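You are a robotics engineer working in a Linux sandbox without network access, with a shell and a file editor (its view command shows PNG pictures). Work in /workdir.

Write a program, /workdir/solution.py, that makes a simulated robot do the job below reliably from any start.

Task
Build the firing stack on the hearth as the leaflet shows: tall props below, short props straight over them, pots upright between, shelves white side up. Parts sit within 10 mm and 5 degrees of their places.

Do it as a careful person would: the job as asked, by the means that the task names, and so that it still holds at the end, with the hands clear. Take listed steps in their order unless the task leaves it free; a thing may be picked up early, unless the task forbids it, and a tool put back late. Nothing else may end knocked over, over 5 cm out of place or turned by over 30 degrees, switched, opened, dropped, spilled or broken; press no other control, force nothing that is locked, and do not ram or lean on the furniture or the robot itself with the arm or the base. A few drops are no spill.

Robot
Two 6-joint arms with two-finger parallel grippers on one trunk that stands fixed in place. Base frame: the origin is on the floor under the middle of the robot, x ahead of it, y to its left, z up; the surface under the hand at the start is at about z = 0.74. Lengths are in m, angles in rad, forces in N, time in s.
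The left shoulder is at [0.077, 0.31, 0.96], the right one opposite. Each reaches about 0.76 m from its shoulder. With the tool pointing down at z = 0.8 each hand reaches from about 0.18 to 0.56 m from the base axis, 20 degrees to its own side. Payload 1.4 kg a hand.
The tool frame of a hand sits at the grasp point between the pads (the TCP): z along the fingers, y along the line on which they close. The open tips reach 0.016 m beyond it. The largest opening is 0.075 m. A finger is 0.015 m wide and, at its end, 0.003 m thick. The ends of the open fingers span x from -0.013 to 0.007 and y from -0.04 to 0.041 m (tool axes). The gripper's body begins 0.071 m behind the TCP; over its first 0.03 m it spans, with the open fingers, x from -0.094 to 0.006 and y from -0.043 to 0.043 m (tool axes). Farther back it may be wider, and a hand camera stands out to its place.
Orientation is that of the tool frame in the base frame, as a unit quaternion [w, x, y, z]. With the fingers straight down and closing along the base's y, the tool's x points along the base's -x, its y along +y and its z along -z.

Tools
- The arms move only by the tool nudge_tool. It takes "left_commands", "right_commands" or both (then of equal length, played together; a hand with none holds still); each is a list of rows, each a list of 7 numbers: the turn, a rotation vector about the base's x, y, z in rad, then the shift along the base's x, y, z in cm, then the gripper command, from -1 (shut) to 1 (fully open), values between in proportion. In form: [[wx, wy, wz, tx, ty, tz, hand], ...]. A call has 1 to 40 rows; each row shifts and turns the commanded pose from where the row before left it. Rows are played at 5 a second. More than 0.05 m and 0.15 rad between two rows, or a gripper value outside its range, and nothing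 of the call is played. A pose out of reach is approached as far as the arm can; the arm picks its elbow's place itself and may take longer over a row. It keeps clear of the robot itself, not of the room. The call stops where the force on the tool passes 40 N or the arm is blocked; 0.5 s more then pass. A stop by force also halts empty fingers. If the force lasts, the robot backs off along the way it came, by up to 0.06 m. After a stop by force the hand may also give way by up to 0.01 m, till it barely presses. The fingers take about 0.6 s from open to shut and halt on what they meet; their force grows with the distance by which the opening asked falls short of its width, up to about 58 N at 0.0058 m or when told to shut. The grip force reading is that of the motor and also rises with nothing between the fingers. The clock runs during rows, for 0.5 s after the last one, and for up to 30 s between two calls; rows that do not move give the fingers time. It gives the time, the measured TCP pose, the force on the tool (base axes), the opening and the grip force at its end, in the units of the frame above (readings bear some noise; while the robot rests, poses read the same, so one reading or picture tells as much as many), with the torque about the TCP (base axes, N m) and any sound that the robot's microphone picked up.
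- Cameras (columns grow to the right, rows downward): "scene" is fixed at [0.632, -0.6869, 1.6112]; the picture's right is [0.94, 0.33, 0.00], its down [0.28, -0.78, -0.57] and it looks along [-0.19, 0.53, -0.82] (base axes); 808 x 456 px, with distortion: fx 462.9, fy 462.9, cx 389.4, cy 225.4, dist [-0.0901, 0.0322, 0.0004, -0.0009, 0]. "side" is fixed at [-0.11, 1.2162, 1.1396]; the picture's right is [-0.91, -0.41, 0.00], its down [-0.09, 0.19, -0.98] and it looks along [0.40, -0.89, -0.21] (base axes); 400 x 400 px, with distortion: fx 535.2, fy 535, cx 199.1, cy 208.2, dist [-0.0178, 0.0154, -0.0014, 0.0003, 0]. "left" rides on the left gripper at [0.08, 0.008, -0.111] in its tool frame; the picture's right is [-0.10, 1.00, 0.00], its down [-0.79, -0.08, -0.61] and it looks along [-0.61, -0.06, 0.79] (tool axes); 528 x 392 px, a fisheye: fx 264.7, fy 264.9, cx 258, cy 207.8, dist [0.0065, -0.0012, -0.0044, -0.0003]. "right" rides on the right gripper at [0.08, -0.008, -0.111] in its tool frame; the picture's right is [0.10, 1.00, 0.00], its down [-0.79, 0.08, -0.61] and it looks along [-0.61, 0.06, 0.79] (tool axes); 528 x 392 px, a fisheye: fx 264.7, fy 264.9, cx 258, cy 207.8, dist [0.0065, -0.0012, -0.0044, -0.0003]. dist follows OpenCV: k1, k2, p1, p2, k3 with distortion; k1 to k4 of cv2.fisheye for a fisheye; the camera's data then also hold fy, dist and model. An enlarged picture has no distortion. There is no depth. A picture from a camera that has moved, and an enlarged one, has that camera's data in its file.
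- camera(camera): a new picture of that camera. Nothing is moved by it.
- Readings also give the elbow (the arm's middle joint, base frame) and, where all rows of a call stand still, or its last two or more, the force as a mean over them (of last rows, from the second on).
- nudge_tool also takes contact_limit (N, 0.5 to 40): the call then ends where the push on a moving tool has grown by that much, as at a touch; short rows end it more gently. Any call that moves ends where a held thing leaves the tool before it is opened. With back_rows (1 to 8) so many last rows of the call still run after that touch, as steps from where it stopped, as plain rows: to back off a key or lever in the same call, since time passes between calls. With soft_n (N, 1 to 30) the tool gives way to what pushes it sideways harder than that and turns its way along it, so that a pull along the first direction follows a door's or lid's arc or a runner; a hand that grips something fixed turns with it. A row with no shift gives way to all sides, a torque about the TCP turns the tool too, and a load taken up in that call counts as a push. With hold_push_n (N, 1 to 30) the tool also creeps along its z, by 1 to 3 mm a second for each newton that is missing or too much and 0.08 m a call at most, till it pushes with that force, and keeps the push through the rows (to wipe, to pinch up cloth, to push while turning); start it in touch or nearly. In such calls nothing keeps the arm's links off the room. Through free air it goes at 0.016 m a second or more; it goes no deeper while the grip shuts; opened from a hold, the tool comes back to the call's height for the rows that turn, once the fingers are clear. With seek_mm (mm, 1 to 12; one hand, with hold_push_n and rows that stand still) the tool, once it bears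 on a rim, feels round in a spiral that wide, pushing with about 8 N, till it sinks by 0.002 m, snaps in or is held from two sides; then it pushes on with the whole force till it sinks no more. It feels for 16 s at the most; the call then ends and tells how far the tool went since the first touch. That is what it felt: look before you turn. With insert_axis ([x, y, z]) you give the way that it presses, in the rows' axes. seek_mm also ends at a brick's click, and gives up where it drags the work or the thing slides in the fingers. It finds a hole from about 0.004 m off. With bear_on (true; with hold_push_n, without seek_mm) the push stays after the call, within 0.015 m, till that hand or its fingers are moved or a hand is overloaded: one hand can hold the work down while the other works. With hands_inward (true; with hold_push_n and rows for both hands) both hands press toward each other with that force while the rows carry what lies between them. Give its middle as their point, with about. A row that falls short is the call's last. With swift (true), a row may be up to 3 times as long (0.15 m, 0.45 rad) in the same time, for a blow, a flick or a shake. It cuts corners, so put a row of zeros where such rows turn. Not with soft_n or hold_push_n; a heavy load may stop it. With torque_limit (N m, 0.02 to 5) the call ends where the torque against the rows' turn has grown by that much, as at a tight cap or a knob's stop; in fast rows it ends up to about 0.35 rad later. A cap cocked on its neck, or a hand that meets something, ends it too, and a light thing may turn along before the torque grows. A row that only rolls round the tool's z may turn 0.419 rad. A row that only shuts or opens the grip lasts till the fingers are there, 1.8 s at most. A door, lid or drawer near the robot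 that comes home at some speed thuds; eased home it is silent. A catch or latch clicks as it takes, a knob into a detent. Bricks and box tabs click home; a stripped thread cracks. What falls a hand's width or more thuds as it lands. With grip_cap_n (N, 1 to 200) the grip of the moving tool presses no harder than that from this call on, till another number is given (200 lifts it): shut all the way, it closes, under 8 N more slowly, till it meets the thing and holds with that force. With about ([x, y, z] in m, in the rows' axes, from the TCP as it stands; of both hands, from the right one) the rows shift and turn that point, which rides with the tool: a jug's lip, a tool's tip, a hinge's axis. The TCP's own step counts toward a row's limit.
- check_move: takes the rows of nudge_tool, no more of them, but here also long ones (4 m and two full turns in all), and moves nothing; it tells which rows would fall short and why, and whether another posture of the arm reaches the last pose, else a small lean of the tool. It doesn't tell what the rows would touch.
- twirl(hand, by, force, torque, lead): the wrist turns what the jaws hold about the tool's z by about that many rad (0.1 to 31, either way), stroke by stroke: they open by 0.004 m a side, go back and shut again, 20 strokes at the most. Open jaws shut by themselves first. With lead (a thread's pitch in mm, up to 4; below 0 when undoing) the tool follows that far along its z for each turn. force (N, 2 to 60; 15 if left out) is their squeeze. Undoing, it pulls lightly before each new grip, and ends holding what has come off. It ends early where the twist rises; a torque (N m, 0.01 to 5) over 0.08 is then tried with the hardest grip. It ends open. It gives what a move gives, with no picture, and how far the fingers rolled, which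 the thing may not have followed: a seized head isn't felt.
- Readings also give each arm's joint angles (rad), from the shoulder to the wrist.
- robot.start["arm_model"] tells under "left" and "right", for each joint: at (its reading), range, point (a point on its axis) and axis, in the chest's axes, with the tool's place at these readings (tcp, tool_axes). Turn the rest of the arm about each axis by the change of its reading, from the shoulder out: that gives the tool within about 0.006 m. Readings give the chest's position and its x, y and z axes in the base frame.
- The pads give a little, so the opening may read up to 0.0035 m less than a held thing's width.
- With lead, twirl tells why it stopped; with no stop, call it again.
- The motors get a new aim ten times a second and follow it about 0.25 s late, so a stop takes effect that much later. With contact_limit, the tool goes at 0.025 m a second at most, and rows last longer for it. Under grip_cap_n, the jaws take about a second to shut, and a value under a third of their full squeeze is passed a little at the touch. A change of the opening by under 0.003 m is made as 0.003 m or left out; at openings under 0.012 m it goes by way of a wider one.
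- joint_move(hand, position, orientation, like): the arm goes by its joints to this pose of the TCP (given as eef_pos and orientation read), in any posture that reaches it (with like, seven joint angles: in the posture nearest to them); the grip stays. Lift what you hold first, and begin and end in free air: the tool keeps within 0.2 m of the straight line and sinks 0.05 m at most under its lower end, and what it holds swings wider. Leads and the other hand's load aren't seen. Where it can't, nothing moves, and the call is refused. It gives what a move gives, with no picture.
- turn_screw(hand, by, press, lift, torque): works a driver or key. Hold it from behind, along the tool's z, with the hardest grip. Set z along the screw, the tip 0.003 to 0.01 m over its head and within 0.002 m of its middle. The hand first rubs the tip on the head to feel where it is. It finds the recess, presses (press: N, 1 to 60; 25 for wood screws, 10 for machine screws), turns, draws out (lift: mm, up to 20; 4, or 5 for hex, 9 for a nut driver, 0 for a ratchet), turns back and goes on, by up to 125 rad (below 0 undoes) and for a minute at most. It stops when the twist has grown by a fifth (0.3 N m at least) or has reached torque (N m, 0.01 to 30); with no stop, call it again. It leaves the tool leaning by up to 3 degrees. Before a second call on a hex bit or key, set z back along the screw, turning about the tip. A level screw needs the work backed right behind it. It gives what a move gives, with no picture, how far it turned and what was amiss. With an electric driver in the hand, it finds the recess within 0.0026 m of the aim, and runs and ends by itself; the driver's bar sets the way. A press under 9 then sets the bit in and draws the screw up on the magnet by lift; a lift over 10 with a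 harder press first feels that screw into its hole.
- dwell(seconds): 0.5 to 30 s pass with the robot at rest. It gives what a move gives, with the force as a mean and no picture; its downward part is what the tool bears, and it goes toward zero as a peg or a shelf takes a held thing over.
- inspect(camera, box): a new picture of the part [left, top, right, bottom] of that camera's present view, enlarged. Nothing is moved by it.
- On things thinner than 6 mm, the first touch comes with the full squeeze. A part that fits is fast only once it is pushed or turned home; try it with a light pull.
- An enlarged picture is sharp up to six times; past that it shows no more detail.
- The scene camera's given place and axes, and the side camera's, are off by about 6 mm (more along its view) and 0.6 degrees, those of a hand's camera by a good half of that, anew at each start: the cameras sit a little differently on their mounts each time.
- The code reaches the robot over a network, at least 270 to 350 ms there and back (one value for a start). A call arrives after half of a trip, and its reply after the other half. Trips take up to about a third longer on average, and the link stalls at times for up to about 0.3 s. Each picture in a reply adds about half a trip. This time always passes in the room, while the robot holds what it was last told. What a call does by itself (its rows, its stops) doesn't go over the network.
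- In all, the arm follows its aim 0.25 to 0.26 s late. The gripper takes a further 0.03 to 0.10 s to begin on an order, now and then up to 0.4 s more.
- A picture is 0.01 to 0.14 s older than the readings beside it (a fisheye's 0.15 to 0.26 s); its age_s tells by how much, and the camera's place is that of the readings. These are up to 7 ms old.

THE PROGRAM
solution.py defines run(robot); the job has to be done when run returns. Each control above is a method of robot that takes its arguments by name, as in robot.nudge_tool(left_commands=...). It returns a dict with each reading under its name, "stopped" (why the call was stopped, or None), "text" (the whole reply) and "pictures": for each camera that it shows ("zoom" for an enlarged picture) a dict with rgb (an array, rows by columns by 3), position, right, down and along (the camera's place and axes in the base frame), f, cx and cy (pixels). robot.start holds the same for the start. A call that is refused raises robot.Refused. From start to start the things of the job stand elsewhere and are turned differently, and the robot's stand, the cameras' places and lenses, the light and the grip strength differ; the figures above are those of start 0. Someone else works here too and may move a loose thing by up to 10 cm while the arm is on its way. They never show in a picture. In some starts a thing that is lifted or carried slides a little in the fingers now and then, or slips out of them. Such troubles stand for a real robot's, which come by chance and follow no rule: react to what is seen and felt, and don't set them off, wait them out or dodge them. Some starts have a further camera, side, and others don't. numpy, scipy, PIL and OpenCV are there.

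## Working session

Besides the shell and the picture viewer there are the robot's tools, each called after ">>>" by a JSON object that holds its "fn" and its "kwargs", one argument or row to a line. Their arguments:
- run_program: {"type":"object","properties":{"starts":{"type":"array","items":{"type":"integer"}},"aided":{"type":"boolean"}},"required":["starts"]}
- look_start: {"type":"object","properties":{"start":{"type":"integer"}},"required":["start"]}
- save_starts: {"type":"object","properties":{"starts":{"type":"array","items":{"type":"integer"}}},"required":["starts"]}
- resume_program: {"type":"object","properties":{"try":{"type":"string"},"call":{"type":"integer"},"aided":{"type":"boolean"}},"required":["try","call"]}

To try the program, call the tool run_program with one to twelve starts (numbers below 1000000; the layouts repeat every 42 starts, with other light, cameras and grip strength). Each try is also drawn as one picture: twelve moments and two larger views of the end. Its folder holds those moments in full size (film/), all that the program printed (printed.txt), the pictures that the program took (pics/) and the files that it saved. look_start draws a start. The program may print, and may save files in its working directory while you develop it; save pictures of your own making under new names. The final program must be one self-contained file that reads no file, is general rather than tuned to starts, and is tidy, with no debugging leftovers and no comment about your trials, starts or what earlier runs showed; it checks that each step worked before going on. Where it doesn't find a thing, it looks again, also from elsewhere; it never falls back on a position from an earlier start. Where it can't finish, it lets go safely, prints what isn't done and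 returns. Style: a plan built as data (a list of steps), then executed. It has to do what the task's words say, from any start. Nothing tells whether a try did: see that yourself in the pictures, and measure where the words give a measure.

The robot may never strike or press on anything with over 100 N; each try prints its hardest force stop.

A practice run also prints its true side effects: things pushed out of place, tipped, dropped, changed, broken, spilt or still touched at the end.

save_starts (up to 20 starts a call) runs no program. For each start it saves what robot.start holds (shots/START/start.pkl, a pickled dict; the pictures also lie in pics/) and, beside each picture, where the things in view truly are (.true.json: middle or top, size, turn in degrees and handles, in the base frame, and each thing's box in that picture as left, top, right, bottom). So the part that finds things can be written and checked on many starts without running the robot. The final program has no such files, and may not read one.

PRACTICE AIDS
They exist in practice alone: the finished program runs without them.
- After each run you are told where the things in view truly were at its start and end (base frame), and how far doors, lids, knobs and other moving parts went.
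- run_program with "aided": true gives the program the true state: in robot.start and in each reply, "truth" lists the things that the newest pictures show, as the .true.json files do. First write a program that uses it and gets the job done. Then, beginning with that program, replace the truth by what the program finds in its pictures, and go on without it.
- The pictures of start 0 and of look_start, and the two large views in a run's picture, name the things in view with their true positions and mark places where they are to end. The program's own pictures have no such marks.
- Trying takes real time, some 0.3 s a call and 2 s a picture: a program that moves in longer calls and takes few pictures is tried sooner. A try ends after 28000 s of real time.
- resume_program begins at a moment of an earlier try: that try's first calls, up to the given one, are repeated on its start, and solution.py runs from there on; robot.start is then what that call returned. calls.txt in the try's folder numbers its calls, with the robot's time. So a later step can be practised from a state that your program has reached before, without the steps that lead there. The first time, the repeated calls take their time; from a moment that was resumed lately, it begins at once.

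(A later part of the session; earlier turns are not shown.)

```bash
cd /workdir; cat src/f_map.py
```

```text
# ----------------------------------------------------------------------------------------- the map

BENCH_FRONT, BENCH_BACK, BENCH_SIDE = -0.20, 0.32, 0.68     # where parts may be, from the hearth's middle
BATTEN = 14 * MM                                            # a loose shelf lies on a batten this high
STOCK = {"shelf": 2, "tall prop": 3, "short prop": 3, "beaker": 3, "bowl": 3, "vase": 1, "cone pack": 1}
POTS = {"beaker": 87.4, "bowl": 86, "vase": 89.3}           # and the tilt (degrees) at which each lies on its side
STANDING, FALLEN, LEANING = 1, 2, 3                         # how many kinds of stance a search takes in


def lattice(xs, ys, step):
    x, y = np.meshgrid(np.arange(xs[0], xs[1] + 1e-9, step), np.arange(ys[0], ys[1] + 1e-9, step))
    return np.c_[x.ravel(), y.ravel(), 0 * x.ravel()]


def laid(kind, tilts, yaw_step):
    """Poses of a part that touches the bench at these tilts (degrees), with its middle over the origin."""
    rolls = [0] if is_round(kind) else [0, 90, 180, 270]
    angles = [(yaw, tilt, roll) for tilt in tilts for roll in rolls
              for yaw in range(0, 360, yaw_step if tilt % 180 else 360)]
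    rotations = Rotation.from_euler("ZYZ", angles, degrees=True).as_matrix()
    feet = -rotations[:, :, 2] * SHAPES[kind].height / 2
    feet[:, 2] = TABLE - (rotations[:, 2] @ SHAPES[kind].corners.T).min(1)
    return frame(feet, rotations)


def stances(kind, manner=STANDING):
    """The poses, over the origin, in which a kind may stand on the bench, lie on it, or lean on something."""
    if manner == STANDING:
        yaws = {"cone pack": range(0, 360, 15), "hearth": range(-60, 60, 10), "leaflet": range(-21, 22, 3)}
        return upright([0, 0, TABLE + BATTEN * (kind == "shelf")], np.array(yaws.get(kind, [0])) * DEG)
    if kind in POTS:
        return laid(kind, (POTS[kind], 180) if manner == FALLEN else (20, 45, 68, 115, 150), 20)
    tilts = {"shelf": ([0], [7, 15, 25, 40]), "cone pack": ([90], [35])}.get(kind, ([90], [15, 35, 55, 73]))
    return laid(kind, tilts[manner == LEANING], 20)


def end_for_end(part):
    return part.pose @ frame(part.shape.height * UP, TOOL_DOWN)


def scan(view, kind, stance, spots, step):
    """How well the picture shows that kind, in that stance, at each of the spots."""
    scores = np.zeros(len(spots))
    tiles = np.unique(np.floor(spots[:, :2] / 0.1), axis=0, return_inverse=True)[1].ravel()
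    for tile in range(tiles.max(initial=-1) + 1):
        inside = np.flatnonzero(tiles == tile)
        middle = spots[inside].mean(0)
        probe = Thing(kind, shifted(stance, middle))
        outline = Outline(view, [probe], [probe], spacing=np.clip(250 * probe.shape.bound, 7, 14))
        if len(outline.points) >= 10:
            pixels = view.project(outline.points + (spots[inside] - middle)[:, None])
            width = 0.55 * step * view.focal[0] / norm(probe.middle - view.pose[:3, 3])
            scores[inside] = outline.match(view, pixels, width)
    return scores


def sightings(view, kind, poses, spots, step, count):
    """The best few separate guesses at where a thing of that kind is, over the given poses and spots."""
    scores = np.array([scan(view, kind, pose, spots, step) for pose in poses])
    guesses = []
    while len(guesses) < count and scores.max(initial=0) > 0.2:
        stance, spot = np.unravel_index(scores.argmax(), scores.shape)
        guesses.append(Thing(kind, shifted(poses[stance], spots[spot])))
        guesses[-1].cov = guesses[-1].leeway(1.5 * step, 0.15)
        alike = poses[:, :3, 2] @ poses[stance, :3, 2] > 0.85
        scores[np.ix_(alike, norm(spots - spots[spot]) < SHAPES[kind].radius)] = 0
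    return guesses


class Bench:
    """The map of the hearth, the leaflet and the parts, kept up to date from pictures."""

    def __init__(self):
        self.things, self.hearth = [], None
        self.missed = []                # parts that are no longer where they were last known
        self.battens = []               # where the loose shelves lay

    @property
    def parts(self):
        return [thing for thing in self.things if thing.kind in STOCK]

    def of_kind(self, kind):
        return [thing for thing in self.things if thing.kind == kind]

    def lacking(self):
        return [kind for kind, count in STOCK.items() if len(self.of_kind(kind)) < count]

    def forget(self, part):
        if part in self.things:
            self.things.remove(part)
            self.missed.append(part)

    def covered(self, thing):
        return any(shelf.stands and shelf.position[2] > thing.middle[2]
                   and norm(shelf.position[:2] - thing.middle[:2]) < shelf.shape.radius
                   for shelf in self.of_kind("shelf"))

    def floor_at(self, spots):
        """The height of the topmost level surface at each spot."""
        floor = np.full(len(spots), TABLE)
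        for slab, height in [(self.hearth, HEARTH_HEIGHT)] + [(s, s.shape.height) for s in self.of_kind("shelf")]:
            over = slab.stands & (norm(spots[:, :2] - slab.position[:2]) < slab.shape.radius)
            floor[over] = np.maximum(floor[over], slab.position[2] + height)
        return floor

    def in_sight(self, view):
        return [thing for thing in self.things if thing.kind != "leaflet"
                and norm(thing.middle - view.pose[:3, 3]) < 0.55 and view.shows(view.project([thing.middle]), -60)[0]]

    def register(self, view, arm):
        """Fit the view and the things that it shows to each other, and let the arm learn from it.

        Parts that are plainly not there are forgotten.  Returns the fit's support, which is empty if it failed.
        """
        wanted, prior = self.in_sight(view), view.pose
        before = {thing: thing.pose for thing in wanted + view.riders}
        doubt = np.sqrt(np.diag(view.cov)[3:].max())
        for span in (0, 3 * DEG) if doubt < 1.5 * DEG else (min(2 * doubt, 10 * DEG),):
            if span:
                align(view, self.things, wanted, arm.tool[:3, 3], span, span / 8)
            support, covs = fit([view], self.things, wanted, [9, 6, 3, 2, 2] if span else [6, 3, 2])
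            if borne_out(support, wanted, 0.4, 30):
                arm.learn(view.pose, covs[view])
                break
            view.pose, support = prior, {}
            for thing, pose in before.items():
                thing.pose = pose
        for thing in wanted:
            expected, found = tally(support, [thing])
            if borne_out(support, [thing]) and thing is not self.hearth:
                thing.cov = covs[thing] + thing.leeway(0.3 * MM, 0.3 * DEG)
            else:
                thing.pose = before[thing]
            if found < 0.25 * expected - 7 and thing is not self.hearth and not self.covered(thing):
                self.forget(thing)
        view.cov = FIXED
        return support

    def find_hearth(self, view, arm):
        """Search a view of a still uncorrected camera for the hearth, trying it at several tilts."""
        prior, pivot, tries = view.pose, arm.tool[:3, 3], []
        spots = lattice((0.3, 0.7), (-0.22, 0.22), 0.01)
        for spin in itertools.product((0, -4 * DEG, 4 * DEG), (0, -4 * DEG, 4 * DEG), [0]):
            view.pose = frame(pivot, turn(spin)) @ frame(-pivot) @ prior
            for guess in sightings(view, "hearth", upright([[0, 0, TABLE]]), spots, 0.01, 1):
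                guess.cov = guess.leeway(0.015, 0.15)
                fit([view], [guess], [guess], [10, 7, 4])
                near = guess.position * [1, 1, 0] + lattice((-0.002, 0.002), (-0.002, 0.002), 0.002)
                for hearth in sightings(view, "hearth", stances("hearth"), near, 0.004, 1):
                    hearth.cov = hearth.leeway(0.02, 1 * DEG)
                    support, _ = fit([view], [hearth], [hearth], [6, 4, 2, 2])
                    if borne_out(support, [hearth], 0.6, 120):
                        tries.append((tally(support, [hearth])[1], hearth, view.pose))
        if tries:
            _, self.hearth, view.pose = max(tries, key=lambda entry: entry[0])
            self.hearth.cov = FIXED
            self.things.append(self.hearth)

    def find_leaflet(self, view):
        spots = lattice((0.14, 0.32), (-0.2, 0.2), 0.012) + self.hearth.position * [1, 1, 0]
        for guess in sightings(view, "leaflet", stances("leaflet"), spots, 0.012, 1):
            if borne_out(fit([view], self.things + [guess], [guess], [9, 5, 3])[0], [guess], 0.4, 30):
                guess.cov = FIXED
                self.things.append(guess)

    def free_spots(self, view, kind, step, manners, near):
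        """Shifts from the origin on the bench to spots that the view shows and that no known thing takes up."""
        spots = lattice((BENCH_FRONT, BENCH_BACK), (-BENCH_SIDE, BENCH_SIDE), step) + self.hearth.position * [1, 1, 0]
        if near is not None:
            spots = spots[norm(spots[:, :2] - near[:2]) < 0.2]
        if manners > STANDING:
            spots[:, 2] = self.floor_at(spots) - TABLE
        eye, middles = view.pose[:3, 3], spots + (TABLE + SHAPES[kind].height / 2) * UP
        keep = view.shows(view.project(middles), 12) & (norm(middles - eye) < 0.5)
        radius = min(SHAPES[kind].radius, 0.025) if manners > STANDING else SHAPES[kind].radius
        for thing in self.parts + [self.hearth]:
            keep &= ((norm(middles[:, :2] - thing.middle[:2]) > 0.8 * (thing.shape.radius + radius))
                     | (spots[:, 2] + TABLE > thing.middle[2]))
        spots, middles = spots[keep], middles[keep]
        return spots[cast(self.things + view.riders, eye, unit(middles - eye))[0] > norm(middles - eye)]

    def try_out(self, views, guess):
        """Fit a guess to the views.  Returns its merit, or None if they do not bear it out."""
        scene = self.things + [guess]
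        fit(views[:1], scene, [guess], [4, 2])
        if not guess.stands:
            guess.cov = guess.leeway(8 * MM, 0.15)
            fit(views, scene, [guess], [7, 5, 3])
            if guess.kind.endswith("prop") and tilt_of(guess.pose) > np.pi / 2:
                guess.pose = end_for_end(guess)
            if tilt_of(guess.pose) < 4 * DEG:
                (x, y, z), floor = guess.position, self.floor_at(guess.position[None])[0]
                guess.pose = upright((x, y, floor if abs(z - floor) < 4 * MM else z), yaw_of(guess.pose))
        guess.cov = guess.leeway(3 * MM, 0.1)
        support, covs = fit(views, scene, [guess], [3, 2, 2])
        guess.cov = covs[guess] + guess.leeway(1 * MM, 1 * DEG)
        if borne_out(support, [guess], 0.55, 25) and guess.corners[:, 2].min() > TABLE - 5 * MM:
            return tally(support, [guess]) @ (-2, 3)
        return None

    def discover(self, views, manners=STANDING, near=None):
        """Add to the map the lacking parts that the first view shows and that all the views bear out."""
        guesses = [Thing(part.kind, part.pose, part.leeway(4 * MM, 0.1)) for part in self.missed]
        for kind in self.lacking():
            step = {"shelf": 8 * MM, "cone pack": 5 * MM}.get(kind, 4 * MM)
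            spots = self.free_spots(views[0], kind, step, manners, near)
            for manner in range(STANDING, manners + 1):
                count = STOCK[kind] + 2 if manner == STANDING else 10
                guesses += sightings(views[0], kind, stances(kind, manner), spots, step, count)
        merits = {guess: self.try_out(views, guess) for guess in guesses}
        added = []
        for guess in sorted((guess for guess in guesses if merits[guess] is not None), key=merits.get, reverse=True):
            apart = all(norm(guess.middle - part.middle) > 0.8 * (guess.shape.radius + part.shape.radius)
                        for part in added)
            if apart and (manners == STANDING or guess.kind in self.lacking()):
                if borne_out(fit(views, self.things + [guess], [guess], [2])[0], [guess], 0.55, 25):
                    added.append(guess)
                    self.things.append(guess)
        return added

    def adjust(self, views):
        """Fit all the views and parts together, and drop the parts that they do not bear out."""
        parts = self.parts
        for part in parts:
            part.cov = part.leeway(3 * MM, 0.15)
        for view in views:
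            view.cov = spread(*[3 * MM] * 3, *[0.5 * DEG] * 3)
        support, covs = fit(views, self.things, parts + [self.hearth], [3, 2, 2])
        for view in views:
            view.cov = FIXED
        for part in parts:
            part.cov = covs[part] + part.leeway(0.7 * MM, 1 * DEG)
        parts.sort(key=lambda part: -tally(support, [part]) @ (-2, 3))
        for i, part in enumerate(parts):
            surplus = sum(better.kind == part.kind for better in parts[:i]) >= STOCK[part.kind]
            if surplus or not borne_out(support, [part], 0.5, 25):
                self.things.remove(part)
```

```bash
cd /workdir; cat src/g_plan.py
```

```text
# ---------------------------------------------------------------------------------------- planning

KILN = (0.36, -0.53, 0.15, 1.12)        # from the hearth's middle: x, y; then its radius and top
ROBOT_PLATE = Block(box((-100, 165), (-440, 440), (0, 855)), "hand")
LEAFLET_SPACE = Block([(x, y, z) for y in (-235, 235) for x, z in ((-4, 0), (154, 255), (250, 0))], "paper")


def finger_spheres():
    """Points on the faces of the shut fingers: place in the tool frame, radius, and the way that each opens."""
    points = []
    for z in (16.6, 12, 7, 2, -3, -9, -15, -22, -30, -39, -48, -58):
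        least, thick = (np.interp(-z, -FINGER[:, 0], FINGER[:, column]) for column in (1, 2))
        for part in np.linspace(0, 1, 2 + int((FINGER_EDGE - least) / (8 if z > -25 else 16))):
            x = FINGER_EDGE + part * (least - FINGER_EDGE)
            for y in [thick * (1 - 0.3 * part) + 0.5] + [0] * (part in (0, 1)):
                points += [(x * MM, side * y * MM, z * MM, 0, side) for side in (-1, 1)]
    return np.array(points)


def body_spheres():
    """The same for the rest of the hand: its body, the fingers' slides, the motors, the camera and its stalk."""
    spheres = [(x, y, -73, 21, 0) for x in (-79, -56, -32, -9) for y in (-28, 0, 28)]
    spheres += [(x, 9 * side, -73, 21, side) for x in (-79, -56, -32, -9) for side in (-1, 1)]
    spheres += [(-44, 0, -105, 36, 0), (-44, 0, -135, 36, 0), (-44, 0, -166, 48, 0), (-74, 0, -98, 24, 0)]
    spheres += [(88, y, -121, 22, 0) for y in (-8, 8)] + [(x, 0, -126, 13, 0) for x in (0, 16, 32, 48, 64)]
    return np.array(spheres) * [MM, MM, MM, MM, 1]


FINGER_SPHERES, BODY_SPHERES = finger_spheres(), body_spheres()


def arm_spheres(hand, joints):
    """Centres and radii of spheres round the forearm, the wrist, and the motor that stands out in front of it."""
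    _, elbow, wrist, centre = np.moveaxis(forward(hand, joints)[1], 1, 0)
    link = unit(centre - wrist)
    front = np.cross(link, upright((0, 0, 0), joints[:, 0])[:, :3, 1])
    points = [wrist + part * (elbow - wrist) for part in (0, 0.25, 0.5)]
    points += [centre - 8 * MM * link + out * front for out in (40 * MM, 68 * MM)]
    return np.stack(points, 1), np.array([55, 45, 45, 45, 47]) * MM


def resting(hand):
    """The joints at which an arm waits, turned away to its own side."""
    return np.array([0.9 * side_of(hand), 0.0, 1.7, 1.2, 0.0, 0.0])


def load_spheres(arm):
    """Points on both ends of the part in the hand, in the tool frame."""
    if not arm.held:
        return np.zeros((0, 5))
    shape = arm.held.shape
    points = [polar(r, a, z) for z in (0, shape.height) for r in np.arange(shape.radius, 0, -0.03)
              for a in np.linspace(0, 2 * np.pi, 8 + int(r / 0.004), endpoint=False)]
    return np.c_[carry(arm.in_hand, points), np.zeros((len(points), 2))]


class Obstacles:
    """All that one arm has to keep clear of, as columns (x, y, radius, top) and convex blocks."""

    def __init__(self, bench, arm, but=(), stack_top=None):
        self.arm = arm
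        self.columns = [(*shoulder_of(hand)[:2], 0.055, 1.0) for hand in HANDS] + [(-0.03, 0, 0.04, 2.0)]
        other = HANDS[arm.hand == "left"]
        self.columns += [(*place[:2], 0.08, place[2] + 0.08) for place in forward(other, resting(other))[1][1:]]
        self.blocks = [(np.eye(4), ROBOT_PLATE)]
        if bench.hearth:
            self.columns.append((*(bench.hearth.position[:2] + KILN[:2]), *KILN[2:]))
        if stack_top:
            self.columns.append((*bench.hearth.position[:2], SHAPES["shelf"].radius, stack_top))
        for thing in bench.things:
            if thing.kind == "leaflet":
                self.blocks.append((inverse(thing.pose), LEAFLET_SPACE))
            elif thing not in but:
                axis = carry(thing.pose, np.outer((0, 0.5, 1), UP) * thing.shape.height)
                top = axis[:, 2].max() + thing.shape.radius * np.sin(tilt_of(thing.pose))
                spots = axis if norm(axis[2, :2] - axis[0, :2]) > 4 * MM else axis[1:2]
                self.columns += [(*spot[:2], thing.shape.radius, top) for spot in spots]

    def gap(self, joints, opening, floor=TABLE, foot=None):
        """The least distance from the arm and its load to anything, for each set of joints.

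        Where foot gives the height on which a part rests, the load is left out and the fingers may go that low.
        """
        spheres = np.vstack([FINGER_SPHERES, BODY_SPHERES] + ([] if foot else [load_spheres(self.arm)]))
        slide = np.multiply.outer(opening / 2, np.outer(spheres[:, 4], (0, 1, 0)))
        points, under_fingers = carry(self.arm.tool_at(joints), spheres[:, :3] + slide), np.inf
        if foot:
            heights = points[:, :len(FINGER_SPHERES), 2]
            under_fingers = 4.5 * MM + 2 * (heights.min(1) - foot)
            np.maximum(heights, foot + 0.02, out=heights)
        centres, radii = arm_spheres(self.arm.hand, joints)
        points, radii = np.hstack([points, centres]), np.r_[spheres[:, 3], radii]
        gaps = points[..., 2] - floor
        low, high = points.min((0, 1), initial=9), points.max((0, 1), initial=-9)
        for x, y, radius, top in self.columns:
            if norm(np.clip((x, y), low[:2], high[:2]) - (x, y)) < radius + 0.08 and top > low[2] - 0.08:
                aside, above = np.hypot(points[..., 0] - x, points[..., 1] - y) - radius, points[..., 2] - top
                gaps = np.minimum(gaps, np.hypot(np.maximum(aside, 0), np.maximum(above, 0))
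                                  + np.minimum(np.maximum(aside, above), 0))
        for into, block in self.blocks:
            gaps = np.minimum(gaps, (carry(into, points) @ block.normals.T + block.offsets).max(-1))
        return np.minimum((gaps - radii).min(-1, initial=1), under_fingers)

    def strain(self, poses, openings, foot, lift):
        """How awkward each tool pose is for taking or leaving a part whose foot is that high; inf if unfit."""
        flat, openings = poses.reshape(-1, 4, 4), np.broadcast_to(openings, poses.shape[:-2]).ravel()
        joints = self.arm.joints_for(flat)
        slack = np.minimum(room(joints), 0.03 + room(self.arm.joints_for(shifted(flat, lift * UP))))
        usable, cost = (slack > 0.03) & (np.abs(flat[:, 2, 1]) < 0.27), np.full(len(flat), np.inf)
        gap = self.gap(joints[usable], openings[usable], foot=foot)
        cost[usable] = (np.where(gap > 2 * MM, (6 * MM / np.maximum(gap, MM)) ** 2, np.inf)
                        + (0.07 / slack[usable]) ** 2 + joints[usable] ** 2 @ (0.05, 0, 0, 0, 0.3, 0.1))
        for bump in self.arm.bumps:
            step = difference(flat, bump)
            cost += 5 * ((norm(step[:, :3]) < 0.02) & (norm(step[:, 3:]) < 0.25))
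        return cost.reshape(poses.shape[:-2])

    def route(self, goal, opening):
        """Legs that go straight up, across, and straight down till just clear above the goal pose."""
        arm, heights = self.arm, np.outer(np.arange(0, 0.3, 0.01), UP)
        ups, downs = (arm.joints_for(shifted(pose, heights)) for pose in (arm.tool, goal))
        ups[0] = arm.joints
        ups = ups[:1 + np.argmin(np.r_[room(ups[1:]) > -0.01, False])]
        downs = downs[:np.argmin(np.r_[room(downs) > 0, False])]
        way = np.linspace(0, 1, 28)[:, None]
        bends = [np.array([0, -up, fold, up - fold - lean, 0, 0])
                 for up in (0, 0.12, 0.25, 0.45) for fold in (0, -0.25, 0.3) for lean in (0, 0.3)]
        for margin, floor in ((25 * MM, TABLE + 0.07), (20 * MM, TABLE), (12 * MM, TABLE), (5 * MM, TABLE)):
            starts, ends = (np.flatnonzero(self.gap(leg, opening, floor) > margin) for leg in (ups, downs))
            options = sorted(itertools.product(starts[:12:3], ends[:12:3], bends),
                             key=lambda option: 0.04 * (option[0] + option[1]) + 1.5 * norm(option[2]))
            for i, j, bend in options:
                across = ups[i] + way * (downs[j] - ups[i]) + np.sin(np.pi * way) * bend
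                across = np.clip(across, JOINT_LOW, JOINT_HIGH)
                if self.gap(across, opening, floor).min() > 0.8 * margin:
                    return ups[:i + 1], across, downs[ends[0]:j + 1][::-1]
        raise Trouble("no free way for the arm")


@dataclass
class Grasp:
    pose: np.ndarray        # of the tool, in the part's frame
    width: float
    cost: float


# For each kind (mm): the heights of the finger tips over its foot, and the ways across it (yaw, offset, width).
ACROSS = {
    "tall prop": ((32, 46), [(0, 0, 24.9)]),
    "short prop": ((14, 24), [(0, 0, 24.9)]),
    "beaker": ((35, 43), [(0, 0, 45)]),
    "bowl": ((9, 16), [(0, 0, 48)]),
    "vase": ((6,), [(0, 0, 46)]),
    "cone pack": ((2.5,), [(0, 0, 20), (180, 0, 20), (90, 0, 44), (270, 0, 44)]),
    "shelf": ((1.5,), [(0, 53.5, 56), (0, -53.5, 56)]),
}
# For each kind (mm): the heights over its foot at which the finger tips may take it when it has fallen over.
WAISTS = {"tall prop": (37, 55), "short prop": (22, 33), "beaker": (36, 48), "bowl": (22,), "vase": (26,),
          "cone pack": (10,)}
PAD_MIDDLE, PAD_END = np.array([-3, 0, 4]) * MM, np.array([1, 0, 11]) * MM
FINGER_ROOM = 13 * MM                   # by this much the fingers open wider than the part
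DETOUR = 3.0                            # the cost of setting a part down on the way


def grasps_for(kind):
    """Ways to hold an upright part.  A shelf is held across its ring, with one finger in the hole."""
    tips, ways = ACROSS[kind]
    corners = np.array([(FINGER_EDGE, 0, FINGER[0, 0]), (FINGER[0, 1], 0, FINGER[0, 0])]) * MM
    for tip, (yaw, offset, width), pitch in itertools.product(tips, ways, (0, 10, 20, 30, 36, 42, 47, 52, 57)):
        axes = tool_axes(yaw * DEG, pitch * DEG)
        position = np.array([0, offset * MM, 0]) - axes @ (PAD_END if tips[0] < 5 else PAD_MIDDLE)
        position[2] = tip * MM - (corners @ axes[2]).min()
        yield Grasp(frame(position, axes), width * MM, ((pitch - 15) / 35) ** 2 + 0.4 * tips.index(tip))


def turning_grasps_for(kind):
    """Ways to hold a part aslant, so that the wrist can turn it between standing, lying and upside down."""
    slants = (10, 22, 32, 38, 45, 52, 58, 70) + (125, 135, 145) * (kind in POTS)
    for waist, (yaw, _, width), slant, sign in itertools.product(WAISTS[kind], ACROSS[kind][1], slants, (1, -1)):
        axes = tool_axes(yaw * DEG, sign * slant * DEG)
        yield Grasp(frame(waist * MM * UP - axes @ PAD_END, axes), width * MM, 0.0)


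GRASPS = {kind: list(grasps_for(kind)) for kind in STOCK}
TURNING_GRASPS = {kind: list(turning_grasps_for(kind)) for kind in WAISTS}
FULL_CIRCLE = np.arange(0, 360, 10) * DEG
SKEWS = np.arange(-30, 31, 10) * DEG    # closing fingers square up a cone pack that they meet this much askew


def is_upset(part):
    """Whether a part has to be turned before it can be held in the usual way."""
    return tilt_of(part.pose) > 20 * DEG and part.kind != "shelf"


class Handlings:
    """The cost of each arm, grasp and turning of the part, for taking or leaving it at one pose."""

    def __init__(self, surroundings, kind, pose, taking, grasps=None, any_way_round=False):
        self.arms, self.grasps, self.pose = [each.arm for each in surroundings], grasps or GRASPS[kind], pose
        self.turns, extra, level = FULL_CIRCLE, 0, tilt_of(pose) < 20 * DEG
        widths = np.array([[grasp.width] for grasp in self.grasps])
        if not is_round(kind) and not (any_way_round and level):
            self.turns = SKEWS if taking and level else np.zeros(1)
            extra = (self.turns / np.where(widths < 0.03, 15 * DEG, 3 * DEG)) ** 2
            widths = widths + 2 * SHAPES[kind].radius * np.abs(np.sin(self.turns))
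        self.openings = np.minimum(widths + FINGER_ROOM, FULL_OPENING) + 0 * self.turns
        self.tools = pose @ upright((0, 0, 0), self.turns) @ np.array([[grasp.pose] for grasp in self.grasps])
        foot = carry(pose, SHAPES[kind].corners)[:, 2].min()
        lift = 0.04 if taking else np.clip(0.93 - foot, 0.04, 0.1)
        self.costs = np.array([each.strain(self.tools, self.openings, foot, lift) for each in surroundings])
        self.costs += extra + np.array([[grasp.cost / 2] for grasp in self.grasps])

    @property
    def least(self):
        """The cost of each arm and grasp at its best turning."""
        return self.costs.min(-1)

    def end(self, arm, grasp):
        """The part's pose, turned to suit that arm and grasp (both are indices)."""
        return self.pose @ upright((0, 0, 0), self.turns[self.costs[arm, grasp].argmin()])


class Transfer:
    """The best way for one arm to take a part and set it down; its cost is infinite if there is none."""

    def __init__(self, part, take, leave, cost_after=0.0):
        costs = take.least + leave.least
        a, g = np.unravel_index(costs.argmin(), costs.shape)
        turning = take.costs[a, g].argmin()
        self.part, self.arm, self.grasp, self.cost = part, take.arms[a], take.grasps[g], costs.min() + cost_after
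        self.hold = inverse(part.pose) @ take.tools[g, turning]     # the tool in the part's frame
        self.opening, self.end = take.openings[g, turning], leave.end(a, g)


def cheapest(transfers):
    return min((t for t in transfers if t and np.isfinite(t.cost)), key=lambda t: t.cost, default=None)


def roomy_spots(bench, part, count):
    """Shifts from the origin to spots on the bench with room for the part, the handiest first."""
    def reach(thing):
        return thing.shape.radius if thing.stands else thing.shape.bound

    spots = lattice((BENCH_FRONT + 0.05, 0.1), (-0.48, 0.48), 0.03) + bench.hearth.position * [1, 1, 0]
    taken = [(thing.middle, reach(thing)) for thing in bench.parts + [bench.hearth] if thing is not part]
    taken += [(batten, SHAPES["shelf"].radius) for batten in bench.battens]
    free = np.min([norm(spots[:, :2] - middle[:2]) - radius for middle, radius in taken], 0) - reach(part)
    merit = np.minimum(free, 0.07) - 0.1 * norm(spots[:, :2] - (0.38, 0)) - 0.05 * norm(spots - part.position)
    merit[free < 0.02] = -np.inf
    chosen = []
    while len(chosen) < count and np.isfinite(merit.max()):
        chosen.append(spots[merit.argmax()])
        merit[norm(spots - chosen[-1]) < 0.06] = -np.inf
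    return chosen


ON_BENCH = upright((0, 0, TABLE))


def stopover(bench, part, leave, now, later):
    """The best transfer to a free spot on the bench, from which the part can later go on to where it is left."""
    take, best = Handlings(now, part.kind, part.pose, True), None
    for tried, spot in enumerate(roomy_spots(bench, part, 14)):
        if best and best.cost < take.least.min() + leave.least.min() + 1 + 0.3 * tried:
            break
        down, up = (Handlings(around, part.kind, shifted(ON_BENCH, spot), taking, any_way_round=True)
                    for around, taking in ((now, False), (later, True)))
        onward = (up.costs + leave.least[..., None]).min((0, 1))
        down.costs += onward.min() if is_round(part.kind) else onward
        best = cheapest([best, Transfer(part, take, down)])
    return best


def lying_poses(kind, spots):
    return [shifted(pose, spot) for spot in spots for pose in laid(kind, [POTS.get(kind, 90)], 45)]


def righting(bench, part, around):
    """The best transfer that stands a fallen part up, or else lays it down so that the next one can."""
    kind, grasps, spots = part.kind, TURNING_GRASPS[part.kind], roomy_spots(bench, part, 16)
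    poses = [part.pose] + [end_for_end(part)] * kind.endswith("prop")
    takes = [Handlings(around, kind, pose, True, grasps) for pose in poses]
    if not spots or np.isinf(min(take.least.min() for take in takes)):
        return None
    ups = [Handlings(around, kind, shifted(ON_BENCH, spot), False, grasps, True) for spot in spots]
    best = cheapest(Transfer(part, take, up) for take in takes for up in ups)
    if best and best.cost < 4 * DETOUR:
        return best
    onward = np.min([up.least for up in ups], 0)
    downs = [Handlings(around, kind, pose, False, grasps) for pose in lying_poses(kind, spots[:6])]
    return cheapest([best] + [Transfer(part, take, down, (down.least + onward).min() + DETOUR)
                              for take in takes for down in downs])


def unloading(bench, arm):
    """A pose on the bench in which the part in the hand can be left: standing if that can be done, else lying."""
    kind, grasps = arm.held.kind, [Grasp(inverse(arm.in_hand), arm.width, 0.0)]
    spots, around = roomy_spots(bench, arm.held, 16), [Obstacles(bench, arm)]
    for poses in ([shifted(ON_BENCH, spot) for spot in spots], lying_poses(kind, spots) * (kind != "shelf")):
        leaves = [Handlings(around, kind, pose, False, grasps, True) for pose in poses]
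        best = min(leaves, key=lambda leave: leave.least.min(), default=None)
        if best and np.isfinite(best.least.min()):
            return best.end(0, 0)
    raise Trouble(f"no spot was found on which to leave the {kind}")
```

```bash
cd /workdir; cat src/h_job.py
```

```text
# ----------------------------------------------------------------------------------------- the job

@dataclass(frozen=True)
class Place:
    """A place in the stack: the kind that goes there, its bearing on the circle, and the height of its foot."""
    kind: str
    bearing: float | None   # degrees from the ring at the back; None for the middle
    level: float            # above the hearth's top

    def pose(self, hearth):
        spot = polar(0 if self.bearing is None else CIRCLE, (self.bearing or 0) * DEG, HEARTH_HEIGHT + self.level)
        return hearth.pose @ frame(spot)

    def __str__(self):
        where = "in the middle" if self.bearing is None else f"at {self.bearing} degrees"
        return f"a {self.kind} {where}, {self.level / MM:.0f} mm over the hearth"


def firing_stack():
    """The leaflet's places in its order; within a layer, those at the back come first."""
    places, level = [], 0.0
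    for prop, ware in (("tall prop", "beaker"), ("short prop", "bowl")):
        places += [Place(prop, bearing, level) for bearing in (0, 120, 240)]
        places += [Place(ware, bearing, level) for bearing in (60, 300, 180)]
        level += SHAPES[prop].height
        places.append(Place("shelf", None, level))
        level += SHAPES["shelf"].height
    return places + [Place("cone pack", 90, level), Place("vase", 270, level)]


STACK = firing_stack()
IN_PLACE, SQUARE = 6.5 * MM, 4 * DEG    # the task's 10 mm and 5 degrees, less what the measuring may be off by
SQUEEZE = {"shelf": 45, "tall prop": 25, "short prop": 25, "cone pack": 15, "beaker": 12, "bowl": 12, "vase": 12}
# Points to look at on each arm's side, from the hearth's middle, with the heading from which to do so.
SURVEY = ((-0.02, 0.02, 0), (0.1, 0.1, 0.6), (-0.1, 0.2, -0.3), (0.12, 0.33, 0), (-0.05, 0.44, 0))


class Job:
    def __init__(self, robot):
        self.arms = [Arm(robot, hand) for hand in HANDS]
        self.bench = Bench()
        self.last_arm = self.arms[0]
        self.dice = np.random.default_rng(0)        # so that no search looks from the same places twice

    # ---- the state of the stack

    def occupant(self, place):
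        for part in self.bench.of_kind(place.kind):
            miss = difference(part.pose, place.pose(self.bench.hearth))
            if part.stands and norm(miss[:3]) < IN_PLACE and (is_round(part.kind) or abs(miss[5]) < SQUARE):
                return part
        return None

    def top_level(self):
        return max((place.level for place in STACK if self.occupant(place)), default=0.0)

    def is_filled(self, place):
        return place.level < self.top_level() or self.occupant(place) is not None

    def over_hearth(self, part):
        return norm(part.middle[:2] - self.bench.hearth.position[:2]) < self.bench.hearth.shape.radius

    def loose(self, kind=None):
        """The parts that are neither in their places nor built over."""
        placed, top = [self.occupant(place) for place in STACK], TABLE + HEARTH_HEIGHT + self.top_level()
        return [part for part in self.bench.parts if kind in (None, part.kind) and part not in placed
                and not (self.over_hearth(part) and part.middle[2] < top)]

    # ---- getting about

    def surroundings(self, **options):
        return [Obstacles(self.bench, arm, **options) for arm in self.arms]

    def travel(self, arm, goal, opening=0.0):
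        """Bring the tool to a pose, or as near above it as is clear; the other arm makes way first."""
        for other in self.arms:
            if other is not arm:
                self.park(other)
        self.last_arm = arm
        arm.follow(Obstacles(self.bench, arm).route(goal, arm.width if arm.held else max(arm.opening, opening)))

    def park(self, arm):
        rest = resting(arm.hand)
        if np.abs(arm.joints - rest).max() > 0.1:
            arm.follow(Obstacles(self.bench, arm).route(arm.tool_at(rest), arm.opening))

    # ---- looking

    def look(self, arm):
        """Take a picture where the arm is, and check the map against it."""
        view, missed = arm.view(), len(self.bench.missed)
        support = self.bench.register(view, arm)
        if len(self.bench.missed) > missed:
            raise Trouble(f"a {self.bench.missed[-1].kind} is not where it was")
        return view, support

    def confirm(self, arm, part):
        if not borne_out(self.look(arm)[1], [part], 0.45):
            self.bench.forget(part)
            raise Trouble(f"the {part.kind} is not seen where it should be")

    def view_of(self, arm, point, heading=0.0, pitch=12 * DEG, distance=0.33):
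        """Go and take a picture of a point from about that side, slant and distance."""
        bearing = np.arctan2(*(point - shoulder_of(arm.hand))[1::-1])
        choices = np.array(list(itertools.product(np.arange(-1.2, 1.21, 0.2), np.arange(0, 0.8, 0.12),
                                                  (0.25, 0.29, 0.33, 0.38, 0.46))))
        axes = tool_axes(bearing + choices[:, 0], choices[:, 1])
        sight_lines = choices[:, 2:] * (axes @ unit(np.array([-0.25, 0, 1])))
        poses = frame(point - sight_lines - axes @ arm.mount[:3, 3], axes)
        joints = arm.joints_for(poses)
        cost = np.square((choices - (heading, pitch, distance)) / (0.5, 0.3, 0.07)).sum(1)
        gaps = Obstacles(self.bench, arm).gap(joints, FULL_OPENING, TABLE + 0.09)
        cost[(room(joints) < 0.06) | (gaps < 0.035)] = np.inf
        if np.isinf(cost.min()):
            return None
        self.travel(arm, poses[cost.argmin()])
        return arm.view()

    def views_round(self, arm, point, headings):
        """Pictures of the topmost surface at a point from several sides, fitted to the map."""
        views, point = [], np.r_[point[:2], self.bench.floor_at(point[None])]
        for heading in headings:
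            view = self.view_of(arm, point, heading + self.dice.normal(0, 0.15), self.dice.uniform(0, 0.4), 0.27)
            if view:
                self.bench.register(view, arm)
                views.append(view)
        return views

    def search(self):
        """Look for the lacking parts, in any stance: first round where they were last, then all over the bench."""
        bench = self.bench
        points = [part.middle for part in bench.missed[:3]]
        tour = lattice((-0.09, 0.13), (-0.5, 0.5), 0.2) + bench.hearth.position
        for point in points + sorted(tour, key=lambda spot: norm(spot - points[0]) if points else spot[1]):
            if not bench.lacking():
                break
            arm = self.last_arm if abs(point[1]) < 0.08 else self.arms[int(point[1] < 0)]
            views = self.views_round(arm, point, (-0.9, 0, 0.9))
            for first in views if len(views) > 1 else ():
                bench.discover([first] + [view for view in views if view is not first], LEANING, point)
        bench.missed = []

    # ---- choosing

    def handiest(self, place):
        """The loose part to use for this place, with regard to the other open places of its layer."""
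        parts = self.loose(place.kind)
        places = [place] + [other for other in STACK if (other.kind, other.level) == (place.kind, place.level)
                            and other != place and not self.is_filled(other)][:len(parts) - 1]
        takes = [Handlings(self.surroundings(but=[part]), place.kind, part.pose, True).least for part in parts]
        leaves = [Handlings(self.surroundings(), place.kind, p.pose(self.bench.hearth), False).least for p in places]
        costs = np.array([[min((take + leave).min(), take.min() + leave.min() + DETOUR) for leave in leaves]
                          for take in takes])
        costs[:, 1:] = np.minimum(costs[:, 1:], 20)
        orders = itertools.permutations(range(len(parts)), len(places))
        return parts[min(orders, key=lambda order: costs[order, range(len(places))].sum())[0]]

    def setting_aside(self, part, later=None):
        """The best transfer of a part to a free spot on the bench, from which it can later go to its place."""
        now, transfer = self.surroundings(but=[part]), None
        if not is_upset(part):
            place = min((place for place in STACK if place.kind == part.kind), key=self.is_filled)
            leave = Handlings(self.surroundings(but=self.loose()), part.kind, place.pose(self.bench.hearth), False)
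            transfer = stopover(self.bench, part, leave, now, later or now)
        if not (transfer or part.stands or part.kind == "shelf"):
            transfer = righting(self.bench, part, now)
        return transfer

    def unblocking(self, part):
        """A transfer that takes away a neighbour which keeps the fingers from this part, if there is one."""
        grasps = (TURNING_GRASPS if is_upset(part) else GRASPS)[part.kind]
        nearest = sorted(self.loose(), key=lambda other: norm(other.middle - part.middle))
        for count in range(1, min(len(nearest), 5) + 1):
            take = Handlings(self.surroundings(but=nearest[:count]), part.kind, part.pose, True, grasps)
            if np.isfinite(take.least.min()):
                return self.setting_aside(nearest[count - 1]) if count > 1 else None
        return None

    def transfer_for(self, part, place):
        """The next transfer for a part: straight to this place if it belongs there, else by way of the bench."""
        direct = None
        if part.kind == place.kind and not is_upset(part):
            around = self.surroundings(but=[part])
            take = Handlings(around, part.kind, part.pose, True)
            leave = Handlings(around, part.kind, place.pose(self.bench.hearth), False)
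            direct = Transfer(part, take, leave)
            if direct.cost < take.least.min() + leave.least.min() + DETOUR:
                return direct
            direct.cost -= 1
        return cheapest([direct, self.setting_aside(part)]) or self.unblocking(part)

    def choose(self, place):
        """The transfer to make next for this place.  Parts that have fallen or stand on something come first."""
        strays = [part for part in self.loose() if not part.stands or part.position[2] > TABLE + BATTEN + 5 * MM]
        for part in sorted(strays, key=lambda stray: -stray.middle[2]):
            transfer = self.transfer_for(part, place)
            if transfer:
                return transfer
        if any(self.over_hearth(part) for part in strays):
            raise Trouble("a stray part could not be taken off the stack")
        if not self.loose(place.kind):
            self.search()
            raise Trouble(f"a {place.kind} was lacking")
        part = self.handiest(place)
        transfer = self.transfer_for(part, place)
        if not transfer:
            self.bench.forget(part)
            raise Trouble(f"no way was found to grasp the {place.kind}")
        return transfer

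    def hemmed_in(self):
        """A transfer that brings forward a part which the growing stack would put out of reach, if there is one."""
        for kind in list(dict.fromkeys(place.kind for place in STACK if not self.is_filled(place)))[1:]:
            index = max(i for i, place in enumerate(STACK) if place.kind == kind)
            top = TABLE + HEARTH_HEIGHT + max(place.level + SHAPES[place.kind].height for place in STACK[:index])
            gone = [part for part in self.loose() if all(place.kind != part.kind for place in STACK[index:])]
            for part in self.loose(kind) if kind != "shelf" else ():
                later = self.surroundings(but=gone + [part], stack_top=top)
                now, then = (Handlings(around, kind, part.pose, True).least.min()
                             for around in (self.surroundings(but=[part]), later))
                if then > max(DETOUR, now + 1.5) and (transfer := self.setting_aside(part, later)):
                    return transfer
        return None

    # ---- taking and setting down

    def take(self, transfer):
        arm, part, hold = transfer.arm, transfer.part, transfer.hold
        self.travel(arm, part.pose @ hold, transfer.opening)
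        arm.open(transfer.opening)
        part.cov = part.cov + part.leeway(1 * MM, 1 * DEG)
        self.confirm(arm, part)
        arm.settle(level_with(part.pose @ hold, arm.tool), 2.5 * MM, 0.02)
        clear = part.corners[:, 2].max() + 25 * MM
        if arm.tool[2, 3] > clear + 15 * MM:
            arm.glide(shifted(part.pose @ hold, (clear - (part.pose @ hold)[2, 3]) * UP), 0.012)
            self.confirm(arm, part)
        arm.settle(level_with(part.pose @ hold, arm.tool), 1.5 * MM, 0.02)
        arm.lower(part.pose @ hold)
        self.look(arm)
        if norm(difference(part.pose @ hold, arm.tool)[:3]) > 7 * MM:
            arm.relax()
            arm.bumps.append(part.pose @ hold)
            self.bench.forget(part)
            raise Trouble(f"the fingers were held up on their way round the {part.kind}")
        arm.settle(part.pose @ hold, 1.5 * MM, 1 * MM)
        self.bench.things.remove(part)
        arm.in_hand = inverse(arm.tool) @ part.pose
        arm.shut(part, SQUEEZE[part.kind])
        if abs(arm.width + 2 * MM - transfer.grasp.width) > 5 * MM:
            width = arm.width
            self.bench.missed.append(part)
            arm.open(transfer.opening)
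            raise Trouble(f"the fingers closed to {width / MM:.0f} mm on the {part.kind}")
        # The pads centre the part and square it up; only its place along them and its swing stay as they were met.
        met = difference(inverse(part.pose @ hold) @ arm.tool, np.eye(4)) * (1, 0, 1, 0, 1, 0)
        arm.in_hand = inverse(transfer.grasp.pose @ nudged(np.eye(4), met))

    def check_load(self, arm):
        """Look at the part in the hand and at what lies below it.  Returns how far it has slid and swung."""
        view, _ = self.look(arm)
        before, tool = arm.held.pose, view.pose @ inverse(arm.mount)
        track_load(arm.enlarge(view, arm.held), self.bench.things, arm.held, tool)
        arm.in_hand = inverse(tool) @ arm.held.pose
        return difference(arm.held.pose, before)

    def put(self, arm, end):
        """Set the held part down in that pose, feeling for its support, and check that it stays there."""
        part, foot = arm.held, carry(end, arm.held.shape.corners)[:, 2].min()

        def tool_for(height, aside=0.0):
            tool = end @ inverse(arm.in_hand)
            return shifted(tool, height * UP + aside * np.cross(tool[:3, 1], UP))

        def watch_load():
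            slide = self.check_load(arm)
            if norm(slide[:3]) > 5 * MM or norm(slide[3:]) > 5 * DEG:
                if np.isinf(Obstacles(self.bench, arm).strain(tool_for(0), arm.width + 8 * MM, foot, 0.03)):
                    raise Trouble(f"the {part.kind} has slid too far in the fingers to be set down there")

        self.travel(arm, tool_for(0))
        watch_load()
        if arm.tool[2, 3] < tool_for(10 * MM)[2, 3]:
            arm.glide(level_with(arm.tool, tool_for(12 * MM)))
        arm.settle(level_with(tool_for(0), arm.tool), 2 * MM, 0.02)
        arm.glide(tool_for(12 * MM), 0.012)
        for aside in (0, 3 * MM, -3 * MM):
            watch_load()
            arm.settle(tool_for(12 * MM, aside), 1.2 * MM, 5 * MM)
            arm.lower(tool_for(-5 * MM if foot < TABLE + MM else 0, aside))
            arm.relax()
            height = arm.tool[2, 3] - tool_for(0)[2, 3]
            if height < (8 * MM if foot < TABLE + MM or aside < 0 else 3.6 * MM):
                break
            arm.glide(shifted(arm.tool, 14 * MM * UP))
        else:
            arm.bumps.append(tool_for(0))
            raise Trouble(f"something keeps the {part.kind} from going down")
        part.pose = level_with(frame((arm.tool @ arm.in_hand)[:3, 3], end[:3, :3]), end)
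        part.cov = part.leeway(2 * MM, 3 * DEG)
        self.bench.things.append(part)
        arm.open(arm.width + FINGER_ROOM)
        arm.glide(shifted(arm.tool, np.clip(0.93 - foot, 0.04, 0.06) * UP))
        self.confirm(arm, part)

    def move(self, transfer):
        self.take(transfer)
        self.put(transfer.arm, transfer.end)

    def recover(self):
        """After any trouble: empty the hands, and find again what is missing from the map."""
        for arm in self.arms:
            if arm.lost:
                self.bench.missed.insert(0, arm.lost)
                arm.lost = None
            if arm.held:
                self.put(arm, unloading(self.bench, arm))
        if self.bench.missed:
            self.search()

    def let_go(self):
        """Lower whatever is still held on to what lies below it, open the fingers and take the arms away."""
        for arm in self.arms:
            if arm.held:
                with suppress(Trouble):
                    lowest = carry(arm.tool @ arm.in_hand, arm.held.shape.corners)[:, 2].min()
                    arm.lower(shifted(arm.tool, (TABLE - lowest) * UP))
                    arm.relax()
                with suppress(Trouble):
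                    arm.open(arm.width + FINGER_ROOM)
                    arm.glide(shifted(arm.tool, 0.08 * UP))
        with suppress(Trouble):
            self.clear()

    # ---- the steps

    def find_hearth(self):
        bench = self.bench
        for x, arm in itertools.product((0.46, 0.55, 0.38), self.arms):
            side = side_of(arm.hand)
            heading = 0.4 * side + self.dice.normal(0, 0.1)
            view = None if bench.hearth else self.view_of(arm, np.array([x, 0.03 * side, TABLE]), heading, distance=0.38)
            if view:
                bench.find_hearth(view, arm)
                if bench.hearth:
                    bench.register(view, arm)

    def survey(self):
        """Find the leaflet and all the parts, and let both arms learn where they are."""
        bench, views = self.bench, []
        for arm, (x, y, heading) in itertools.product(self.arms, SURVEY):
            side = side_of(arm.hand)
            view = self.view_of(arm, bench.hearth.position + (x, side * y, 0), side * heading + self.dice.normal(0, 0.1))
            if view:
                arm.measure_fingers(view)
                if bench.register(view, arm):
                    views.insert(0, view)
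                    if not bench.of_kind("leaflet"):
                        bench.find_leaflet(view)
                    bench.discover(views)
        if not views:
            raise Trouble("no picture could be matched to the hearth")
        bench.adjust(views)
        for first in views:
            bench.discover([first] + [view for view in views if view is not first])
        bench.missed = []
        self.search()
        bench.battens = [shelf.position for shelf in bench.of_kind("shelf")]

    def make_room(self):
        for _ in range(4):
            transfer = self.hemmed_in()
            if not transfer:
                break
            self.move(transfer)

    def fill(self, place):
        if not self.is_filled(place):
            self.move(self.choose(place))

    def inspect(self):
        """Look over the stack from two sides; a part of its top layer that is not plainly seen is sought anew."""
        layer = [self.occupant(place) for place in STACK if place.level == self.top_level() and self.occupant(place)]
        views = self.views_round(self.last_arm, self.bench.hearth.position, (-0.7, 0.7))
        for part in layer:
            pose = part.pose
            if not any(borne_out(fit([view], self.bench.things, [part], [2])[0], [part], 0.45)
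                       for view in views if part in self.bench.things):
                self.bench.forget(part)
            part.pose = pose

    def clear(self):
        for arm in self.arms:
            self.park(arm)


@dataclass
class Step:
    name: str
    do: Callable
    holds: Callable = lambda: True      # whether what the step is to bring about is the case
    attempts: int = 0


MOST_ATTEMPTS = 12


def build_plan(job):
    plan = [Step("find the hearth", job.find_hearth, lambda: job.bench.hearth is not None),
            Step("find the parts", job.survey)]
    for kind, layer in itertools.groupby(STACK, key=lambda place: place.kind):
        plan.append(Step("look over the stack", job.inspect) if kind == "shelf" else None)
        plan.append(Step("bring forward what the stack would hem in", job.make_room))
        plan += [Step(f"set {place}", partial(job.fill, place), partial(job.is_filled, place)) for place in layer]
    plan += [Step("look over the stack", job.inspect), Step("take the hands clear", job.clear)]
    return [step for step in plan if step]


def execute(plan, job):
    """Work through the plan, going back to any step that no longer holds.  Returns the steps that are not done."""
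    index = 0
    while index < len(plan) and plan[index].attempts < MOST_ATTEMPTS:
        plan[index].attempts += 1
        try:
            job.recover()
            index = next((i for i in range(index) if not plan[i].holds()), index)
            plan[index].do()
            index += plan[index].holds()
        except Trouble as trouble:
            print(f"{plan[index].name}: {trouble}")
    return plan[index:]


def run(robot):
    job = Job(robot)
    left = execute(build_plan(job), job)
    if left:
        job.let_go()
        print("Not done:", *(step.name for step in left), sep="\n  ")
    else:
        print("The firing stack is built.")
```

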